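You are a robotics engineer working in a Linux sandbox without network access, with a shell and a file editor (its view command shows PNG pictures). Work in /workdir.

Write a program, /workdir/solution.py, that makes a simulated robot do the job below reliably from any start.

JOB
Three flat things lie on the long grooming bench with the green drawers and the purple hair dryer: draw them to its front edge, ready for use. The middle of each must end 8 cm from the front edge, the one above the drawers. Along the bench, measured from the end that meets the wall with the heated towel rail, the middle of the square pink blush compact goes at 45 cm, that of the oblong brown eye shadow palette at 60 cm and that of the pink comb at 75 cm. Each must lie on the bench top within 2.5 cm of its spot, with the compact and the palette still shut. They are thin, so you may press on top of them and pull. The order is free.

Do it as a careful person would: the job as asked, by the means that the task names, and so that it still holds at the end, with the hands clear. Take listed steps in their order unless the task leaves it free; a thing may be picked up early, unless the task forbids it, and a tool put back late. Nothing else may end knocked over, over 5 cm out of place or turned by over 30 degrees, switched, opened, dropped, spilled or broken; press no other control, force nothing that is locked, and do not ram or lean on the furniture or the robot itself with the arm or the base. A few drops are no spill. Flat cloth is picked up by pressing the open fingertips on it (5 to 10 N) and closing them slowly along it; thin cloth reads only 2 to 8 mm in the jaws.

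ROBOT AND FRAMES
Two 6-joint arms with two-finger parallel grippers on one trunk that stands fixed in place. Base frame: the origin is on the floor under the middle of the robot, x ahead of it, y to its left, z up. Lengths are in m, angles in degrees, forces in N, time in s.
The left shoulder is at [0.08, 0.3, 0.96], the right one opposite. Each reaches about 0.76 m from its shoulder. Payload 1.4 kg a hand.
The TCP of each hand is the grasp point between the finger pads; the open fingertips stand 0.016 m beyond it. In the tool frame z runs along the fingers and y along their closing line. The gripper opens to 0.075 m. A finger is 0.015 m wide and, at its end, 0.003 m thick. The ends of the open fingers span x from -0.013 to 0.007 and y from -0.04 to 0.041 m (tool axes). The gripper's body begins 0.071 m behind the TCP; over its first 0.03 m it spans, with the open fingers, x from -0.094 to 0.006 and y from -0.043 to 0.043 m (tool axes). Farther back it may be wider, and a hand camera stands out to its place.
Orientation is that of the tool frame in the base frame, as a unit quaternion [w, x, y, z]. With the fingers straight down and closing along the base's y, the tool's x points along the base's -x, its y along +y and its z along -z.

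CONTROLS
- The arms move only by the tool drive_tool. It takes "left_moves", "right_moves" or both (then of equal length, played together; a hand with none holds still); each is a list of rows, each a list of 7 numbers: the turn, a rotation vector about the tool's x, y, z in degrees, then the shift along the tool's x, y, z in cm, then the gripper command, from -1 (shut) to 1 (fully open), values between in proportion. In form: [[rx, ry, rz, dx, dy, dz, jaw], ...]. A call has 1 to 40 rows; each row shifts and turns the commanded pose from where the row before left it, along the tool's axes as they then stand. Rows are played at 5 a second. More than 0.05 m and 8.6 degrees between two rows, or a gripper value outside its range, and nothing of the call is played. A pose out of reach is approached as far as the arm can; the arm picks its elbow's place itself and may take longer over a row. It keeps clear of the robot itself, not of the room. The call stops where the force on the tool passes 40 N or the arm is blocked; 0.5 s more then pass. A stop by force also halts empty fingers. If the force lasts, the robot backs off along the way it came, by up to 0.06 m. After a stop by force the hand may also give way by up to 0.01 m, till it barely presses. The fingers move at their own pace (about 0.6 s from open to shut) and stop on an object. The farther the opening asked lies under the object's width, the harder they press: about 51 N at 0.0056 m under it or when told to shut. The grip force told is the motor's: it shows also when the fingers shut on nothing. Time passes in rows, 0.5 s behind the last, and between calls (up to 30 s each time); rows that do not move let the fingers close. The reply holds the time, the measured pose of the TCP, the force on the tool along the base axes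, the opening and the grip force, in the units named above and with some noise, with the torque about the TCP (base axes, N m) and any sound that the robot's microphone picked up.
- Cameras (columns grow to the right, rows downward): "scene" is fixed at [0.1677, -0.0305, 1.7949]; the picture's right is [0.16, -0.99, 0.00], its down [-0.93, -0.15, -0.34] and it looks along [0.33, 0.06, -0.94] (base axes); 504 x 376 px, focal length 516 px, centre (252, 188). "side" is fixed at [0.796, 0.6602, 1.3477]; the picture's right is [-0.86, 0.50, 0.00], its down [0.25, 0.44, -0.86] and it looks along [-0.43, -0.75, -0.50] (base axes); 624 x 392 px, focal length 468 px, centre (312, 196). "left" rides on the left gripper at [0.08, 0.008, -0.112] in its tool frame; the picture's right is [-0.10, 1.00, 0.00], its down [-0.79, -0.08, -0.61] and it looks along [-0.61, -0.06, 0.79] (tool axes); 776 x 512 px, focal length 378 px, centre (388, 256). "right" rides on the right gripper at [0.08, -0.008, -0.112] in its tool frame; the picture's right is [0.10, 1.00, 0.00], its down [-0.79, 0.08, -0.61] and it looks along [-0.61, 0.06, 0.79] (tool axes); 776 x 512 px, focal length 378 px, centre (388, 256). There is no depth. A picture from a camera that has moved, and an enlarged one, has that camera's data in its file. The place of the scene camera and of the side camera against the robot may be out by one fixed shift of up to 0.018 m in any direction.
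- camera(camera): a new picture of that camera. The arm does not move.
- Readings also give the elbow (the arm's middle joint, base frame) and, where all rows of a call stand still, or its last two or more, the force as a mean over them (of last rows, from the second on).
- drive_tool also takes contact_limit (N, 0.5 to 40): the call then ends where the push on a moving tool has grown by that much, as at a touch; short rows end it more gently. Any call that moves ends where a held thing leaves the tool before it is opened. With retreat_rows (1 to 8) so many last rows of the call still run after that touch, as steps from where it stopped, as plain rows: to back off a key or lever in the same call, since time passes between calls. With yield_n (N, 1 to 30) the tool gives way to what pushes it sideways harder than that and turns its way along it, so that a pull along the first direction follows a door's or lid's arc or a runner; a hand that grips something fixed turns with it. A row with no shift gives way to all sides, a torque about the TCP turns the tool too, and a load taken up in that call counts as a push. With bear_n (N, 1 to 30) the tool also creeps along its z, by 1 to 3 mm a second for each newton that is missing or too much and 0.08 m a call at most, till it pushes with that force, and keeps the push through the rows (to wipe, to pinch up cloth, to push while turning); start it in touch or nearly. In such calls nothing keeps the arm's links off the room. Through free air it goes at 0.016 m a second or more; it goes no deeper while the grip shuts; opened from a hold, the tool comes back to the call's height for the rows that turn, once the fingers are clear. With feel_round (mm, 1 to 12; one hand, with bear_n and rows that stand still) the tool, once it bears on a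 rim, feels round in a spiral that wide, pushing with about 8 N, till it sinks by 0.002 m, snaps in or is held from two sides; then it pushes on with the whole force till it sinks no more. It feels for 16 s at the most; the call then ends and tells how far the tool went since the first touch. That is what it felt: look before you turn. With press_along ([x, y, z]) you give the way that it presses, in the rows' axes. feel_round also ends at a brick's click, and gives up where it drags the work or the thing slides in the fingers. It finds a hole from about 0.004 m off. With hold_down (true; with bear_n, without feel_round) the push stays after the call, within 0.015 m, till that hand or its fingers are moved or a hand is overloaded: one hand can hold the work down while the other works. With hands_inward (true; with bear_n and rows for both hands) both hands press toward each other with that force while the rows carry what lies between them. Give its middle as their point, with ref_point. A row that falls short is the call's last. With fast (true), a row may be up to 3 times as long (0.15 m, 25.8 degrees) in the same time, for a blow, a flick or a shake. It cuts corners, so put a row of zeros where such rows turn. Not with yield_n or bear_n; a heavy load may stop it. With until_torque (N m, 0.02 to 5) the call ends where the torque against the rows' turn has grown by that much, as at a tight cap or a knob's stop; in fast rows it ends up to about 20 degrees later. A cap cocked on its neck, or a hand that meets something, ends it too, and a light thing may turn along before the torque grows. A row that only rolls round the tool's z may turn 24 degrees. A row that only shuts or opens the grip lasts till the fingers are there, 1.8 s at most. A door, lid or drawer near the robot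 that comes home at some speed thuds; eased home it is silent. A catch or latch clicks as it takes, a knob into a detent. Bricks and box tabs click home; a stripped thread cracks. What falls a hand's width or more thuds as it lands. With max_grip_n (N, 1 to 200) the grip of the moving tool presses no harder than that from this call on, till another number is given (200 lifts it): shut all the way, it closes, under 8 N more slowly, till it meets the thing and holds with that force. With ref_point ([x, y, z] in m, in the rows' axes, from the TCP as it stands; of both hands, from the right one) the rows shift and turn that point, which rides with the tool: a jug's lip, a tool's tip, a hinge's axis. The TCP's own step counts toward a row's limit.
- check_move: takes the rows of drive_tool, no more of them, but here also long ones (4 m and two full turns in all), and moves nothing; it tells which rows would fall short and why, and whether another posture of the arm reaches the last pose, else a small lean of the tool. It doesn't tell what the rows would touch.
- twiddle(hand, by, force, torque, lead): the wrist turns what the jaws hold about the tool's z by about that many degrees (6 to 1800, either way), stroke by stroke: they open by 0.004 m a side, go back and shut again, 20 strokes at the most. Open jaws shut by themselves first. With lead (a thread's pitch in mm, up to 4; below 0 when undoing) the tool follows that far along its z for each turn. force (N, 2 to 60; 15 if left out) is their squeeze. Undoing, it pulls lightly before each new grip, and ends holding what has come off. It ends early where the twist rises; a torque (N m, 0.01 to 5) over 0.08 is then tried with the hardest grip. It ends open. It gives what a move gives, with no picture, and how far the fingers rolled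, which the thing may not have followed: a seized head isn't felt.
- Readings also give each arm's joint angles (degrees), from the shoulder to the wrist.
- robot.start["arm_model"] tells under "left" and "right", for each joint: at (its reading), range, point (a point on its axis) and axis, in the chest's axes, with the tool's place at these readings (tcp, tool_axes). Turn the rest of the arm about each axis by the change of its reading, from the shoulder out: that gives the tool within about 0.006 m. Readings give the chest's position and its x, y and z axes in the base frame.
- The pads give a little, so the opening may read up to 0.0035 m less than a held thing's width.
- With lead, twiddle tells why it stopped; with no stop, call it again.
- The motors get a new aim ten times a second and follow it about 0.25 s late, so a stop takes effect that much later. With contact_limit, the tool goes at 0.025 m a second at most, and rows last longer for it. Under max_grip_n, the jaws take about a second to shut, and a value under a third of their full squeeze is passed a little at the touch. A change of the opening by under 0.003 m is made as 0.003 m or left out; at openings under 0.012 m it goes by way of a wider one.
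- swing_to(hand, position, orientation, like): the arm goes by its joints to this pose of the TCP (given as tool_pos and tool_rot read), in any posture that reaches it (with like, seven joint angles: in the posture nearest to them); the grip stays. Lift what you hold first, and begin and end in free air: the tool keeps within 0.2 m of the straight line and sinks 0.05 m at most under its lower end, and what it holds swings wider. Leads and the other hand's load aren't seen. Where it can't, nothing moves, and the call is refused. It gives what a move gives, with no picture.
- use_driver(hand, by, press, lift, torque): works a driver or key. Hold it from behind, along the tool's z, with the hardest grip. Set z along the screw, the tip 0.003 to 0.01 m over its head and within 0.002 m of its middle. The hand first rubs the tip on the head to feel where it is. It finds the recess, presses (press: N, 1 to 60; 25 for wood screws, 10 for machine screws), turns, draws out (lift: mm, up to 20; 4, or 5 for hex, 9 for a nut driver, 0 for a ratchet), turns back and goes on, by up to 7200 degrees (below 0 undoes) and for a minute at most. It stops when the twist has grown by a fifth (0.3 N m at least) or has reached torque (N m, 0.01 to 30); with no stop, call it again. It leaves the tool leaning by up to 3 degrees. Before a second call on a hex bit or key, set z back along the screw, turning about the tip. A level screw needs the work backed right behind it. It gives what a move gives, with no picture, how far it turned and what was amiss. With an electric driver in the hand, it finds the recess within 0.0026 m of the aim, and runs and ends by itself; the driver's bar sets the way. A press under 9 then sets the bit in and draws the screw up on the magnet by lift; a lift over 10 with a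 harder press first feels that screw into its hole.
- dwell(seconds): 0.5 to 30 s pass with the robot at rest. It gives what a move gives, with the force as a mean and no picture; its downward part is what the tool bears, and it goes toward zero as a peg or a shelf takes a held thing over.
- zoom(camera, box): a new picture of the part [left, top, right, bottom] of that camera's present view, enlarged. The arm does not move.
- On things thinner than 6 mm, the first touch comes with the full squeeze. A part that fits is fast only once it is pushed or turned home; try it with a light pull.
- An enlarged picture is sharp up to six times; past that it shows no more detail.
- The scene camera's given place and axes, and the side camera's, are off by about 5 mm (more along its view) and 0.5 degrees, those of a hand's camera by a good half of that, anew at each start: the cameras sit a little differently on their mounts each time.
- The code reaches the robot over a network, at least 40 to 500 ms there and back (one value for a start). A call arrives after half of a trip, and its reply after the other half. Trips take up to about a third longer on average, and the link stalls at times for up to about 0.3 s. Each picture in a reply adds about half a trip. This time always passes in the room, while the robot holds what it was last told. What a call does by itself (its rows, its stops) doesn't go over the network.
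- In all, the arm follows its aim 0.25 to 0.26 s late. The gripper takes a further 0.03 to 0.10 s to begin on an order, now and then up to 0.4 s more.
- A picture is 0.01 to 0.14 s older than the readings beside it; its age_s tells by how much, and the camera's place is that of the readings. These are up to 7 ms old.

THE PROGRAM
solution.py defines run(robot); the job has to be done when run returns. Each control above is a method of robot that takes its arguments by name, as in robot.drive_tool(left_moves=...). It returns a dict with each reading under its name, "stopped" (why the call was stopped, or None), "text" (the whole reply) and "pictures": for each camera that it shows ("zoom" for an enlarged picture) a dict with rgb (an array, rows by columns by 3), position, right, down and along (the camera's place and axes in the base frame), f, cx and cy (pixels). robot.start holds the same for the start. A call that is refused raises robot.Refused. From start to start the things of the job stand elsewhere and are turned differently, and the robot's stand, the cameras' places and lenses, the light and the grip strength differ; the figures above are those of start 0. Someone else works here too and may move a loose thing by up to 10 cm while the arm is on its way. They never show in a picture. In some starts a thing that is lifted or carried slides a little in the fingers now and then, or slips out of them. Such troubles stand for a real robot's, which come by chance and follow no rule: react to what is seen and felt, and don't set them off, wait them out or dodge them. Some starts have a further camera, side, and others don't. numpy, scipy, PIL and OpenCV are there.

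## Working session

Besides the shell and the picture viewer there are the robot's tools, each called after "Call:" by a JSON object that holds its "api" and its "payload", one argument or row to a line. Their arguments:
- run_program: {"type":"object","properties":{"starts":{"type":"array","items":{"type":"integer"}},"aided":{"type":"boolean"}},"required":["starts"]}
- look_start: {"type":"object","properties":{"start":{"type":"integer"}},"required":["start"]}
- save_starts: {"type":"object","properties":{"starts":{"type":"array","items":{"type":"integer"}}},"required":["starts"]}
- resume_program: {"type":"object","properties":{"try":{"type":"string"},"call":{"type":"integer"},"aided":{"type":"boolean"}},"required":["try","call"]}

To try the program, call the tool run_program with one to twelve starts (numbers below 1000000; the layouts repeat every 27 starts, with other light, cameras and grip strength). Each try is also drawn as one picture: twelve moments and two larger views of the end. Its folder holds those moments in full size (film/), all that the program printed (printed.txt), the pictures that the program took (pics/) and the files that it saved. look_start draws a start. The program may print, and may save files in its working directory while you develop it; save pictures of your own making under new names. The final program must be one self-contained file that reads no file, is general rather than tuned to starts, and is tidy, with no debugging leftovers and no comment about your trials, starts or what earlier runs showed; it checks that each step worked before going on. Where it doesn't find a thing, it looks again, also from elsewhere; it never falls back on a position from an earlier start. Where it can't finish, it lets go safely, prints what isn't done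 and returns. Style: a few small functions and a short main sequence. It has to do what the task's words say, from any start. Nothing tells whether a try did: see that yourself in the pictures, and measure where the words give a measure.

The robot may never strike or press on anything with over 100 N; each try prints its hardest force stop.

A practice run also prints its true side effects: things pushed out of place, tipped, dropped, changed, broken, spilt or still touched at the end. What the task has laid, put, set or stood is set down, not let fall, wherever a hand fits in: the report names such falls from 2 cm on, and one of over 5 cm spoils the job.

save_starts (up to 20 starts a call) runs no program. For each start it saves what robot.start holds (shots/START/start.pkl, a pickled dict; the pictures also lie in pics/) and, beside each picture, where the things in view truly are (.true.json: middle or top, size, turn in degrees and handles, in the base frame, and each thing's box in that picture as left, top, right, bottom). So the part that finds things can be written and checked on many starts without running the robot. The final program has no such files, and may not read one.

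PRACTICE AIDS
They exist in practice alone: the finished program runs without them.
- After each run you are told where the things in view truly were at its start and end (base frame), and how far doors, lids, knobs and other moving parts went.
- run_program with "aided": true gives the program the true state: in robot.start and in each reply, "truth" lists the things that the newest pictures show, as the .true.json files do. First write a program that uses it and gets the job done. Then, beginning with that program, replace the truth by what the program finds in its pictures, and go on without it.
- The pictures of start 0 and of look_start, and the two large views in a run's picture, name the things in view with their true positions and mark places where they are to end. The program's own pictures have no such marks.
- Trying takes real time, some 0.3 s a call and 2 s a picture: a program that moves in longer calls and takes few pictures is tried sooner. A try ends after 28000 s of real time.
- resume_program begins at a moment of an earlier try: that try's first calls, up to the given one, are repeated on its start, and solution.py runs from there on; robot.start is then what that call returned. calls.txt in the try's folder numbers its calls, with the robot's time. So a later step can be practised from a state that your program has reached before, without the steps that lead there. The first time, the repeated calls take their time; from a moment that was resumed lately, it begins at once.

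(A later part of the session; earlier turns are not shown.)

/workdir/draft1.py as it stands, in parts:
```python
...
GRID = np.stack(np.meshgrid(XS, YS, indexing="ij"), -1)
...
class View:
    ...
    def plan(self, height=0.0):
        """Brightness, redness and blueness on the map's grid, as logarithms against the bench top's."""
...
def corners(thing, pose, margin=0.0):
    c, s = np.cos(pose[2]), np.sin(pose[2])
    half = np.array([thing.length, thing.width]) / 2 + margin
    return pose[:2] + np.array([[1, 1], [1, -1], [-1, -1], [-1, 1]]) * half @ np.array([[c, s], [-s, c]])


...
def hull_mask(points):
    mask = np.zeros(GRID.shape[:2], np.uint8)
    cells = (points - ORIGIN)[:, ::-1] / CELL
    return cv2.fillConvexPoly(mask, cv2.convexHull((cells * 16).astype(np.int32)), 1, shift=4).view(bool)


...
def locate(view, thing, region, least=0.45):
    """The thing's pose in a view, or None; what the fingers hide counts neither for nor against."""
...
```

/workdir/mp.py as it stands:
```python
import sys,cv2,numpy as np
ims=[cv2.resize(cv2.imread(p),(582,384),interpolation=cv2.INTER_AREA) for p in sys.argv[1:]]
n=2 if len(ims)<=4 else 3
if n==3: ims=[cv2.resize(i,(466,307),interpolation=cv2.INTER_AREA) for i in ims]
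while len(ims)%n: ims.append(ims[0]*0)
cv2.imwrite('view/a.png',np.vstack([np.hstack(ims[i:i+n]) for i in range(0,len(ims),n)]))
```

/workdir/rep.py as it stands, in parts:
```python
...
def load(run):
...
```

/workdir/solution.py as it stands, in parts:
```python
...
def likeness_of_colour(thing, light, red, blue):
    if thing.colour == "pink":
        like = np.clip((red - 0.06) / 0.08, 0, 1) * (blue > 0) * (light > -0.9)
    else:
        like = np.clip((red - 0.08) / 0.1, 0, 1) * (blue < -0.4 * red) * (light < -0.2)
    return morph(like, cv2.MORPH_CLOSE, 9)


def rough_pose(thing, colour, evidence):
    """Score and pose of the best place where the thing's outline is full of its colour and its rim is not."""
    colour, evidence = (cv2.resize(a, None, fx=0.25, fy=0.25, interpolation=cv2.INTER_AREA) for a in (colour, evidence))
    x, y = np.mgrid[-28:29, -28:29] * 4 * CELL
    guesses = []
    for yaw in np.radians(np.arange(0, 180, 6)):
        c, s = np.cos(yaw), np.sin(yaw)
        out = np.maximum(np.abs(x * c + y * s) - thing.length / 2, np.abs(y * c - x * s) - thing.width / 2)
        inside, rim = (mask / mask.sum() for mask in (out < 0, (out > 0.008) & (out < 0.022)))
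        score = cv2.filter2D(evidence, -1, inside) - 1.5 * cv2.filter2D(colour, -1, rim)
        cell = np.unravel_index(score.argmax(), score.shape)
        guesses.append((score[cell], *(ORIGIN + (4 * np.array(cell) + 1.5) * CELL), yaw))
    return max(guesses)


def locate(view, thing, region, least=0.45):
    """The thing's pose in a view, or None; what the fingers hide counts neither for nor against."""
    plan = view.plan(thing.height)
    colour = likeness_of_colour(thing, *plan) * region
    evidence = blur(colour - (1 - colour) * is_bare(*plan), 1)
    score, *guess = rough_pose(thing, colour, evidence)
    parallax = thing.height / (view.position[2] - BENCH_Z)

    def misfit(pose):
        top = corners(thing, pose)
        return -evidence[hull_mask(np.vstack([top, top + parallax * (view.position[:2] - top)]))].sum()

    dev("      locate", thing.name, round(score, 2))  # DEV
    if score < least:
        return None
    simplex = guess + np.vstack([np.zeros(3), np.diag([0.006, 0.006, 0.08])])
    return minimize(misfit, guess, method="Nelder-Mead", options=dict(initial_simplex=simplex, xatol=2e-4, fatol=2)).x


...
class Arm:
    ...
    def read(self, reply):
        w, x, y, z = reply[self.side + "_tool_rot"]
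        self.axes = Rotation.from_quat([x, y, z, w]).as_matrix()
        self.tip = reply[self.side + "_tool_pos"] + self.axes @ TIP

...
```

View /workdir/view/a.png

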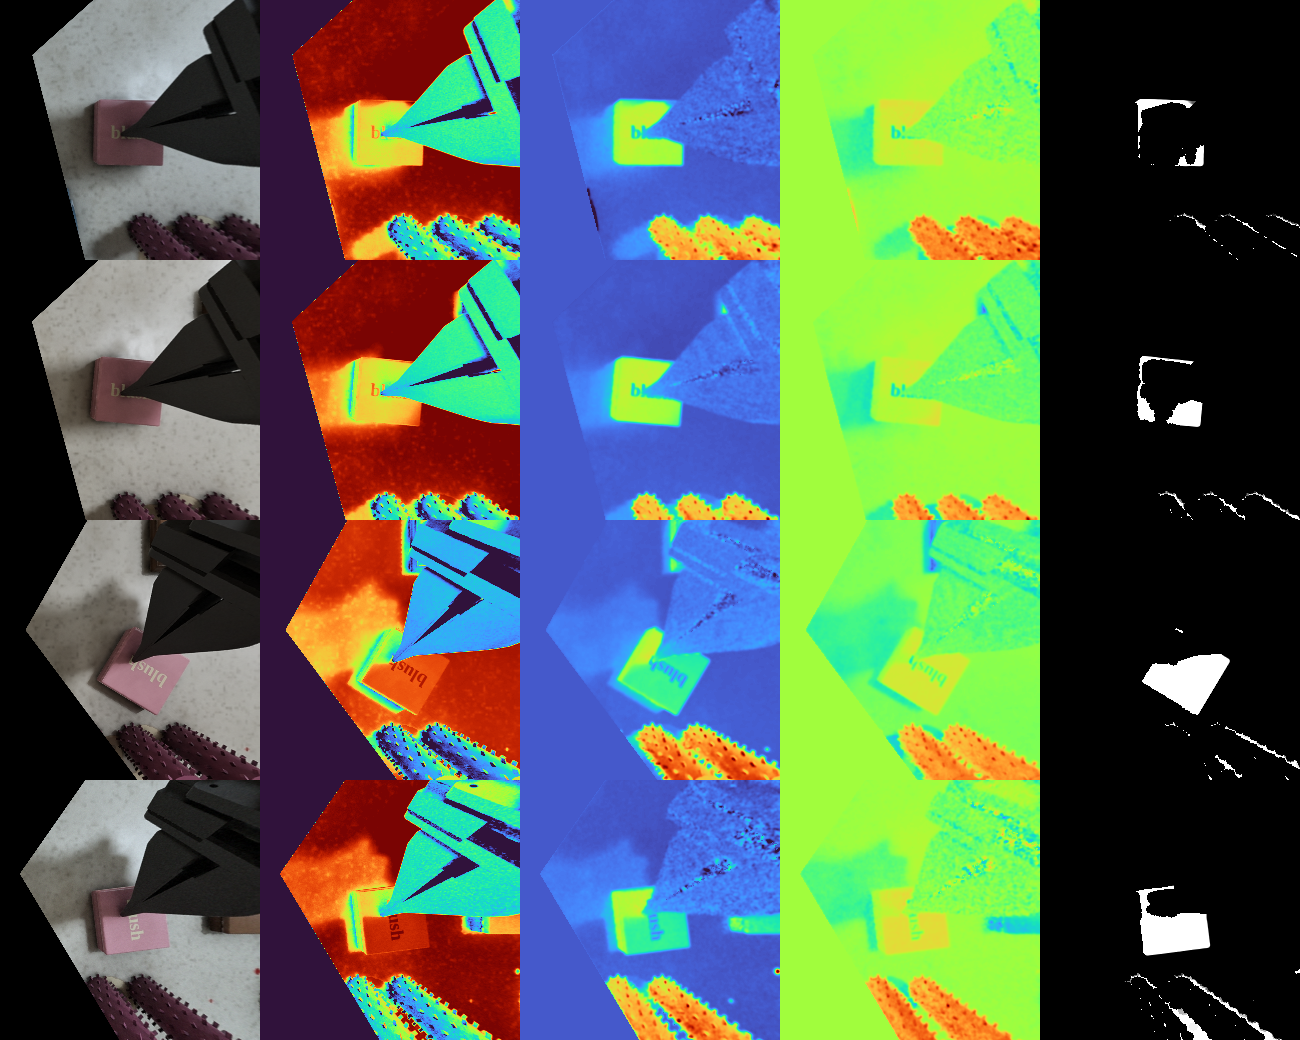

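```bash
cd /workdir && cat > stat.py <<'E'
import sys,glob,numpy as np,cv2,rep,solution as S
S.dev=lambda *a:None
# scatter of all clearly coloured cells near the things, by view type
W=500
def canvas(): return np.zeros((W,W,3),np.float32)
A={k:(canvas(),canvas()) for k in('hand','scene')}
def put(k,cls,l,r,b):
    for cv,(x,y) in zip(A[k],(((r+0.1)/1.0,(0.5-b)/1.1),((r+0.1)/1.0,(0.3-l)/2.8))):
        h=np.histogram2d(y,x,bins=W,range=[[0,1],[0,1]])[0]
        cv+=h[...,None]*np.array(cls,np.float32)
for run in sys.argv[1:]:
    b,o=rep.load(run); poses={}
    for n,v in o:
        k='scene' if 'scene' in n else 'hand'
        if k=='scene':
            poses={t:S.locate(v,t,b.region,0.7) for t in S.THINGS}; cnt=0
        else:
            cnt+=1
            if cnt>3: continue
        allm=np.zeros(S.GRID.shape[:2],bool)
        for t,col in zip(S.THINGS,((0,0,1),(0,1,0),(1,0,1))):
            if poses[t] is None: continue
            pl=v.plan(t.height); m=S.hull_mask(S.corners(t,poses[t],-0.008))&(pl[0]>-8)
            allm|=S.hull_mask(S.corners(t,poses[t],0.03))
            put(k,col,*[x[m] for x in pl])
        pl=v.plan(); d=(S.GRID-b.corner)@b.inward; e=(S.GRID-b.corner)@b.along
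        m=(d>0.02)&(d<0.34)&(e>0.3)&(e<1)&~allm&(pl[0]>-8)
        put(k,(0.02,0.02,0.02),*[x[m] for x in pl])
rows=[]
for k in A:
    r=[]
    for i,cv in enumerate(A[k]):
        im=np.clip(np.log1p(cv*3)*55,0,255).astype(np.uint8)
        for x in np.arange(0,0.9,0.2): cv2.line(im,(int((x+0.1)*W),0),(int((x+0.1)*W),W),(70,70,0)); cv2.putText(im,f'{x:.1f}',(int((x+0.1)*W),12),0,0.4,(255,255,255))
        for y in (np.arange(-0.4,0.5,0.2) if i==0 else np.arange(-2,0.1,0.5)):
            yy=int(((0.5-y)/1.1 if i==0 else (0.3-y)/2.8)*W); cv2.line(im,(0,yy),(W,yy),(70,70,0)); cv2.putText(im,f'{y:.1f}',(0,yy),0,0.4,(255,255,255))
        r.append(im)
    rows.append(np.hstack(r))
cv2.imwrite('view/a.png',np.vstack(rows))
E
mv stat.py cstat.py; time python3 cstat.py runs/010_start0 runs/011_start*
```

```text
real	1m21.551s
user	1m20.568s
sys	0m2.915s
```

View /workdir/view/a.png

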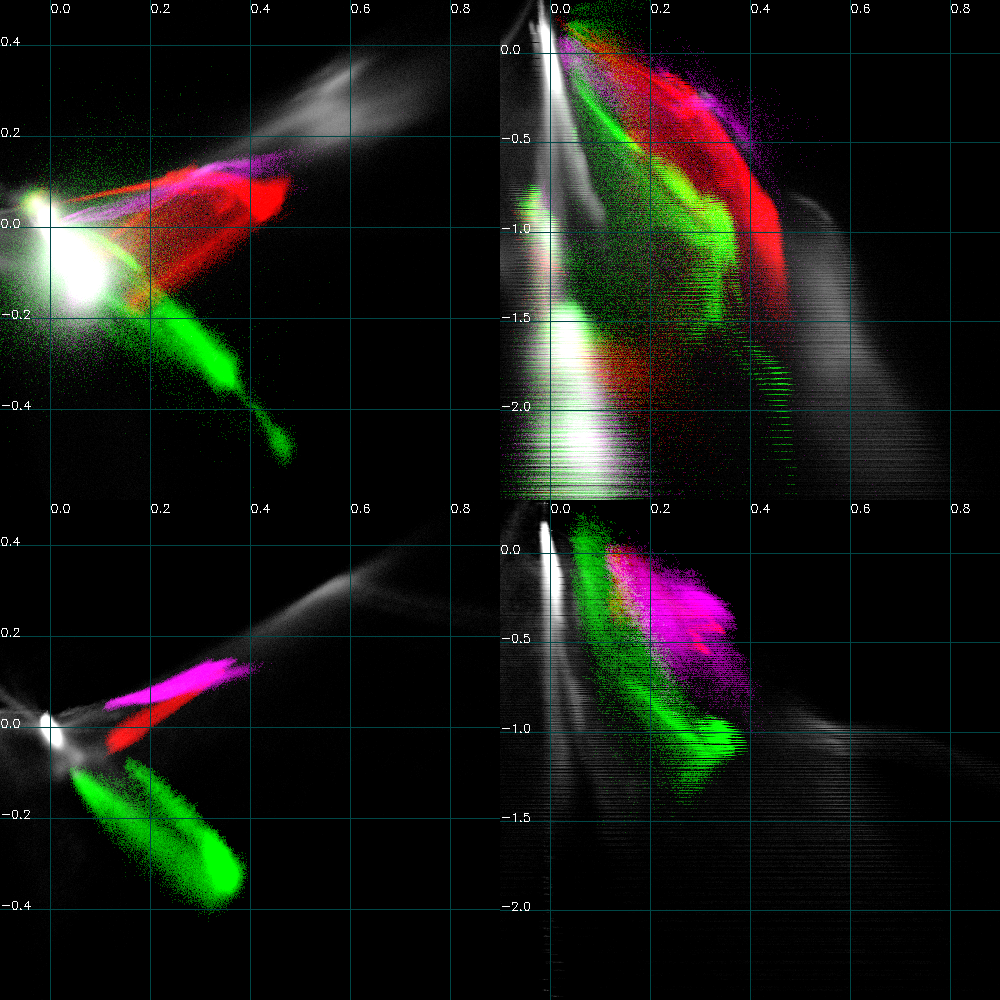

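```bash
cd /workdir && python3 - <<'E'
s=open('solution.py').read()
def rep(a,b):
    global s
    assert s.count(a)==1,a
    s=s.replace(a,b)
rep('''    if thing.colour == "pink":
        like = np.clip((red - 0.06) / 0.08, 0, 1) * (blue > 0) * (light > -0.9)
''','''    """From 0 to 1. Pink in a shadow is darker and warmer; what is dark and bluish is purple."""
    if thing.colour == "pink":
        like = np.clip((red - 0.06) / 0.08, 0, 1) * (blue > -0.3 * red) * (light > np.where(blue < 0.15, -1.7, -0.9))
''')
rep('''def rough_pose(thing, colour, evidence):''','''def rough_pose(thing, colour, evidence, region):''')
rep('''        cell = np.unravel_index(score.argmax(), score.shape)
''','''        score[~region[2::4, 2::4]] = -1
        cell = np.unravel_index(score.argmax(), score.shape)
''')
rep('''def locate(view, thing, region, least=0.45):
    """The thing's pose in a view, or None; what the fingers hide counts neither for nor against."""''','''def locate(view, thing, region, least):
    """The thing's pose with its middle in a region, or None; what the fingers hide counts neither way."""''')
rep('''likeness_of_colour(thing, *plan) * region''','''likeness_of_colour(thing, *plan)''')
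rep('''rough_pose(thing, colour, evidence)
''','''rough_pose(thing, colour, evidence, region)
''')
open('solution.py','w').write(s)
E
cat > ev6.py <<'E'
import sys,numpy as np,rep,solution as S
sc=[]
S.dev=lambda *a:sc.append(a[-1])
for run in sys.argv[1:]:
    b,o=rep.load(run); print(run); line=''; seen=0
    for n,v in o[:26]:
        if 'scene' in n:
            poses={t:S.locate(v,t,b.region,0.3) for t in S.THINGS}; print(line); line=n[:3]+' scene '+str(sc[-3:]); th=None
        else:
            if th is None: th=min(S.THINGS,key=lambda t:np.linalg.norm(poses[t][:2]-v.pivot[:2])); line+=' '+th.name[:3]
            tip=v.pivot+v.error[:3]
            p=S.locate(v,th,np.linalg.norm(S.GRID-tip[:2],axis=2)<0.06,0.1)
            line+=f' | {sc[-1]} {((p[:2]-poses[th][:2])*1000).round().astype(int)}'
    print(line)
E
python3 ev6.py runs/010_start0 runs/011_start14 runs/011_start20 > /tmp/a & python3 ev6.py runs/011_start3 runs/011_start6 > /tmp/b; wait; cat /tmp/a /tmp/b | sed 's/np.float32//g'
```

```text
runs/010_start0

021 scene [(0.99), (0.96), (0.99)] eye | 0.8500000238418579 [0 1] | 0.7699999809265137 [0 1] | 0.7099999785423279 [3 0] | 0.7099999785423279 [-60 -64] | 0.699999988079071 [-103 -103]
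047 scene [(0.99), (0.98), (0.99)] blu | 0.9100000262260437 [ 0 -1] | 0.8700000047683716 [ 0 -1] | 0.800000011920929 [5 1] | 0.8399999737739563 [-68 -46] | 0.8500000238418579 [-78 -51] | 0.8299999833106995 [-134  -70] | 0.8399999737739563 [-138  -69]
079 scene [(0.99), (0.98), (0.99)] com | 1.0 [0 0] | 0.9900000095367432 [0 1] | 0.949999988079071 [4 1] | 0.9700000286102295 [-51 -66] | 0.9800000190734863 [ -91 -105]
104 scene [(0.99), (0.98), (1.0)]
runs/011_start14

022 scene [(1.0), (0.96), (1.0)] eye | 0.6899999976158142 [ 0 -2] | 0.7400000095367432 [-1 -2] | 0.7599999904632568 [ 2 -1] | 0.6899999976158142 [-70 -51] | 0.6899999976158142 [-103  -70]
049 scene [(1.0), (0.97), (1.0)] blu | 0.9599999785423279 [ 0 -1] | 0.8700000047683716 [ 1 -1] | 0.7599999904632568 [ 2 -1]
065 scene [(0.99), (0.97), (1.0)] blu | 0.949999988079071 [ 1 -1] | 0.8700000047683716 [ 1 -1] | 0.75 [ 1 -1]
082 scene [(0.99), (0.97), (1.0)] blu | 0.9399999976158142 [ 1 -1] | 0.8500000238418579 [ 0 -1] | 0.7599999904632568 [ 2 -1]
098 scene [(1.0), (0.96), (1.0)] blu | 0.949999988079071 [ 1 -1] | 0.8700000047683716 [ 1 -1] | 0.7599999904632568 [ 3 -2]
113 scene [(0.99), (0.96), (1.0)] blu | 0.9399999976158142 [ 1 -1] | 0.8600000143051147 [ 1 -1] | 0.7599999904632568 [ 2 -1]
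runs/011_start20

021 scene [(0.99), (0.95), (0.99)] blu | 0.9100000262260437 [1 0] | 0.8100000023841858 [0 0]
032 scene [(0.99), (0.94), (0.99)] blu | 0.9200000166893005 [ 1 -1] | 0.8500000238418579 [ 0 -1] | 0.7699999809265137 [ 1 -1]
047 scene [(0.99), (0.94), (0.99)] blu | 0.9200000166893005 [0 0] | 0.8399999737739563 [ 0 -1] | 0.7699999809265137 [ 0 -1]
062 scene [(0.99), (0.94), (0.99)] blu | 0.9200000166893005 [ 0 -1] | 0.8500000238418579 [0 0] | 0.7799999713897705 [ 1 -1]
077 scene [(0.98), (0.94), (0.99)] blu | 0.9200000166893005 [ 0 -1] | 0.8600000143051147 [ 0 -1] | 0.7599999904632568 [ 0 -1]
092 scene [(0.98), (0.94), (0.99)] eye | 0.8500000238418579 [0 0] | 0.8199999928474426 [0 0] | 0.7599999904632568 [ 2 -1] | 0.7900000214576721 [-68 -51] | 0.7900000214576721 [-124  -85]
117 scene [(0.98), (0.92), (0.99)]
runs/011_start3

022 scene [(0.99), (0.97), (0.98)] blu | 0.9100000262260437 [ 0 -1] | 0.8700000047683716 [ 0 -1] | 0.7699999809265137 [ 0 -1]
037 scene [(0.99), (0.97), (0.99)] blu | 0.9300000071525574 [ 0 -1] | 0.8899999856948853 [ 0 -1] | 0.8299999833106995 [1 0]
052 scene [(0.98), (0.97), (0.98)] blu | 0.9399999976158142 [0 0] | 0.8999999761581421 [0 0] | 0.7799999713897705 [2 0]
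068 scene [(0.99), (0.97), (0.98)] blu | 0.9300000071525574 [-1 -1] | 0.8799999952316284 [ 0 -1] | 0.800000011920929 [2 0] | 0.8100000023841858 [-76  28]
089 scene [(0.98), (0.97), (0.99)] blu | 0.9300000071525574 [ 0 -1] | 0.8500000238418579 [ 0 -2] | 0.7699999809265137 [ 0 -1]
104 scene [(0.98), (0.97), (0.99)] eye | 0.8299999833106995 [-1  2] | 0.7099999785423279 [-3 59]
114 scene [(0.98), (0.94), (0.98)] blu | 0.8600000143051147 [ 0 -2]
runs/011_start6
Traceback (most recent call last):
  File "/workdir/ev6.py", line 10, in <module>
    if th is None: th=min(S.THINGS,key=lambda t:np.linalg.norm(poses[t][:2]-v.pivot[:2])); line+=' '+th.name[:3]
                      ~~~^^^^^^^^^^^^^^^^^^^^^^^^^^^^^^^^^^^^^^^^^^^^^^^^^^^^^^^^^^^^^^^^
  File "/workdir/ev6.py", line 10, in <lambda>
    if th is None: th=min(S.THINGS,key=lambda t:np.linalg.norm(poses[t][:2]-v.pivot[:2])); line+=' '+th.name[:3]
                                                               ~~~~~~~~^^^^
TypeError: 'NoneType' object is not subscriptable
```

```bash
cd /workdir && for s in 3 6 14 20; do echo == $s; grep links runs/011_start$s/log.txt | head -1;  grep links runs/011_start$s/log.txt | tail -n +2 | python3 -c "
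import sys
print([sum(eval(l.split('links')[1])) for l in sys.stdin])"; done; grep -v links runs/011_start6/log.txt | head -60 | cut -c1-170
```

```text
== 3
      links [1167, 163, 47, 12, 425, 225, 114, 46, 660, 376, 266, 613, 294, 419, 329]
[521, 489, 373, 503, 421, 395, 489, 402, 413, 444, 413, 387, 328, 492, 441, 448, 743, 592, 452, 385, 437, 822, 793, 666, 556, 565, 532, 490, 465, 507, 396, 470, 571, 440, 435, 488, 453, 432]
== 6
      links [189, 49, 22, 56, 124, 56, 26, 107, 270, 234, 192, 241, 225, 112]
[569, 814, 178, 152, 122, 109, 240, 468, 788, 277, 212, 197, 175, 175, 358, 610, 188, 172, 140, 67, 70, 345]
== 14
      links [1407, 620, 179, 57, 835, 961, 448, 224, 1284, 1013, 670, 983, 1196, 755, 569]
[921, 799, 632, 772, 855, 1126, 1072, 969, 1178, 1109, 956, 1156, 1065, 970, 1153, 998, 932, 1132, 1054, 958, 1092, 1040, 914, 1009, 973, 921, 1051, 941, 849, 1044, 918, 757, 999, 871, 710, 978, 825, 740]
== 20
      links [332, 98, 53, 30, 351, 224, 160, 128, 674, 430, 284, 557, 475, 432, 306]
[776, 686, 768, 721, 593, 762, 699, 654, 795, 697, 635, 755, 711, 612, 770, 585, 570, 591, 881, 686, 684, 582, 473, 431, 375, 244, 357, 656, 676, 609, 722, 632, 632, 727, 611, 555, 767, 639, 630]
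      left t=1 tip [308. 297. 964.] lag [-1. -1. -5.] lean 1 1 F [-1.7, -0.9, -3.5] q4 100.4 False
      right t=3 tip [ 308. -297.  963.] lag [-2.  1. -6.] lean 0 1 F [-1.4, -0.9, -3.1] q4 100.3 False
      left t=4 tip [ 292.  300. 1081.] lag [ 2. -0. -4.] lean 22 21 F [-1.0, -0.2, -3.0] q4 90.2 False
      left t=6 tip [ 328.  180. 1085.] lag [-2. -0. -0.] lean 22 22 F [-2.4, 3.9, -4.2] q4 78.1 False
      left t=8 tip [ 225.  298. 1041.] lag [ 5. -2.  1.] lean 15 16 F [1.3, -1.1, 2.0] q4 105.9 False
      right t=10 tip [ 330. -180. 1086.] lag [-0.  0.  1.] lean 22 22 F [-3.1, -2.3, -5.2] q4 78.0 False
      right t=12 tip [ 321. -310. 1085.] lag [ 1. -0.  0.] lean 22 22 F [-1.1, 1.3, -2.3] q4 84.4 False
      right t=13 tip [ 397. -320. 1066.] lag [-3. -0.  1.] lean 20 20 F [-1.8, 1.5, -2.7] q4 74.1 False
      right t=15 tip [ 223. -301. 1041.] lag [ 3. -1.  1.] lean 15 16 F [-0.8, -2.0, -1.2] q4 106.1 False
    corner [ 0.4034 -0.5797] [0.0033 1.    ]
      locate blush compact 0.92
      locate eye shadow palette 0.82
      locate comb 0.3
      left t=25 tip [ 289.  299. 1084.] lag [-1. -1. -1.] lean 22 22 F [-3.1, -0.8, -4.6] q4 89.9 False
      locate comb 0.39
      left t=27 tip [ 223.  298. 1042.] lag [ 4. -1.  2.] lean 15 14 F [2.2, -1.4, 3.1] q4 105.7 False
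      left t=29 tip [ 326.  179. 1084.] lag [-3.  0. -1.] lean 22 20 F [-3.3, 2.3, -5.4] q4 78.5 False
      locate comb 1.0
      left t=33 tip [ 221.  302. 1040.] lag [ 3. -2.  1.] lean 15 13 F [1.8, -1.0, 3.0] q4 106.1 False
    routes {'blush compact': (np.float64(0.0), [[0.485, -0.13]]), 'eye shadow palette': (np.float64(0.005), [[0.546, 0.093], [0.485, 0.02]]), 'comb': (np.float64(0.106), 
      right t=37 tip [571. -48. 991.] lag [-2. -0.  4.] lean 30 30 F [-10.9, -6.9, -4.3] q4 48.5 False
      right t=38 tip [600. -49. 940.] lag [-3. -1.  3.] lean 30 30 F [-5.1, -2.7, -1.5] q4 47.1 False
      locate blush compact 0.89
    sight blush compact [612. -45.] 96 miss 153 tip [600. -50. 936.] err [-0. -1. -4.] [-1.2  1.1 -0.5]
      right t=41 tip [605. -48. 924.] lag [-0.  1. 11.] lean 29 28 F [3.2, 3.4, 3.7] q4 48.0 False
      locate blush compact 0.84
    sight blush compact [612. -45.] 96 miss 152 tip [605. -47. 925.] err [-0. -1. -3.] [-1.1  1.  -0.5]
      right t=43 tip [602. -50. 900.] lag [-1.  0.  5.] lean 26 26 F [-0.6, -0.1, 0.0] q4 47.6 False
      right t=46 tip [611. -46. 898.] lag [8. 4. 3.] lean 26 28 F [3.9, 3.4, 5.2] q4 49.9 True
      locate blush compact 0.59
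    sight blush compact [619. -43.] 97 miss 160 tip [611. -47. 898.] err [-0. -1. -3.] [-1.2  0.9 -0.5]
      right t=48 tip [594. -58. 897.] lag [20. 12.  3.] lean 20 25 F [6.0, 5.1, 4.2] q4 53.1 True
      right t=50 tip [569. -76. 896.] lag [25. 12.  1.] lean 12 18 F [7.0, 5.5, 6.6] q4 53.6 True
      right t=52 tip [539. -95. 895.] lag [25. 11.  1.] lean 12 18 F [5.5, 3.4, 5.6] q4 70.6 True
      right t=53 tip [537. -96. 895.] lag [27. 11.  1.] lean 12 18 F [8.7, 4.2, 5.5] q4 72.3 True
      locate blush compact 0.53
    sight blush compact [547. -92.] 97 miss 72 tip [538. -96. 898.] err [ 2. -1. -1.] [-1.2  0.5 -0.4]
      right t=56 tip [ 508. -113.  897.] lag [26. 12.  0.] lean 12 19 F [4.6, 2.9, 6.4] q4 85.2 True
      right t=58 tip [ 481. -131.  897.] lag [28. 13.  0.] lean 12 19 F [4.0, 2.5, 6.2] q4 96.3 True
      right t=58 tip [ 477. -134.  897.] lag [29. 12.  0.] lean 12 19 F [4.0, 3.4, 5.8] q4 97.6 True
      locate blush compact 0.54
    sight blush compact [ 485. -130.] 97 miss 1 tip [ 477. -134.  898.] err [ 2. -1.  0.] [-1.2  0.3 -0.5]
      right t=61 tip [ 478. -134.  900.] lag [2. 0. 2.] lean 20 20 F [0.1, 0.6, -1.2] q4 97.8 False
      right t=62 tip [ 474. -136.  934.] lag [-3. -2. -5.] lean 20 18 F [4.3, 3.2, -0.9] q4 91.0 False
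      right t=63 tip [ 454. -135.  989.] lag [-3. -1. -1.] lean 20 18 F [3.8, 2.3, -1.2] q4 83.9 False
      right t=67 tip [ 223. -302. 1050.] lag [ 1. -1. 10.] lean 15 15 F [2.2, -0.5, 2.9] q4 103.4 False
      locate blush compact 0.9
      locate eye shadow palette 0.83
      locate comb 0.29
      left t=69 tip [ 287.  302. 1083.] lag [-2. -2. -1.] lean 22 20 F [-3.7, 0.2, -6.0] q4 89.9 False
      locate comb 0.36
      left t=72 tip [ 220.  299. 1041.] lag [ 1. -0.  2.] lean 15 14 F [2.5, -3.0, 3.8] q4 106.0 False
      left t=74 tip [ 326.  181. 1084.] lag [-2.  2. -1.] lean 22 21 F [-4.3, 3.8, -6.1] q4 79.0 False
      locate comb 1.0
      left t=77 tip [ 222.  304. 1040.] lag [ 4. -0.  0.] lean 15 14 F [2.2, -0.7, 1.0] q4 106.4 False
    routes {'eye shadow palette': (np.float64(0.0), [[0.485, 0.02]]), 'comb': (np.float64(0.107), [[0.486, 0.216], [0.486, 0.17]])}
      left t=81 tip [563. 122. 989.] lag [-0.  2.  4.] lean 24 22 F [-11.9, 6.2, -6.2] q4 49.3 False
      left t=83 tip [590. 120. 939.] lag [-3. -1.  4.] lean 24 22 F [-11.8, 4.8, -4.1] q4 48.8 False
      locate eye shadow palette 0.81
    sight eye shadow palette [603. 118.] 89 miss 153 tip [593. 117. 936.] err [ 2.  1. -4.] [ 0.9  2.3 -4. ]
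```

```bash
cd /workdir && ls runs/011_start6/pics | grep png | sed -n 14,20p | tr '\n' ' '; P=runs/011_start6/pics; python3 mp.py $(ls $P/*.png | sed -n 14,16p) $(ls $P/*left.png | tail -2 | head -1)
```

```text
021_scene.png 023_left.png 027_left.png 032_right.png 034_right.png 038_right.png 044_right.png 
```

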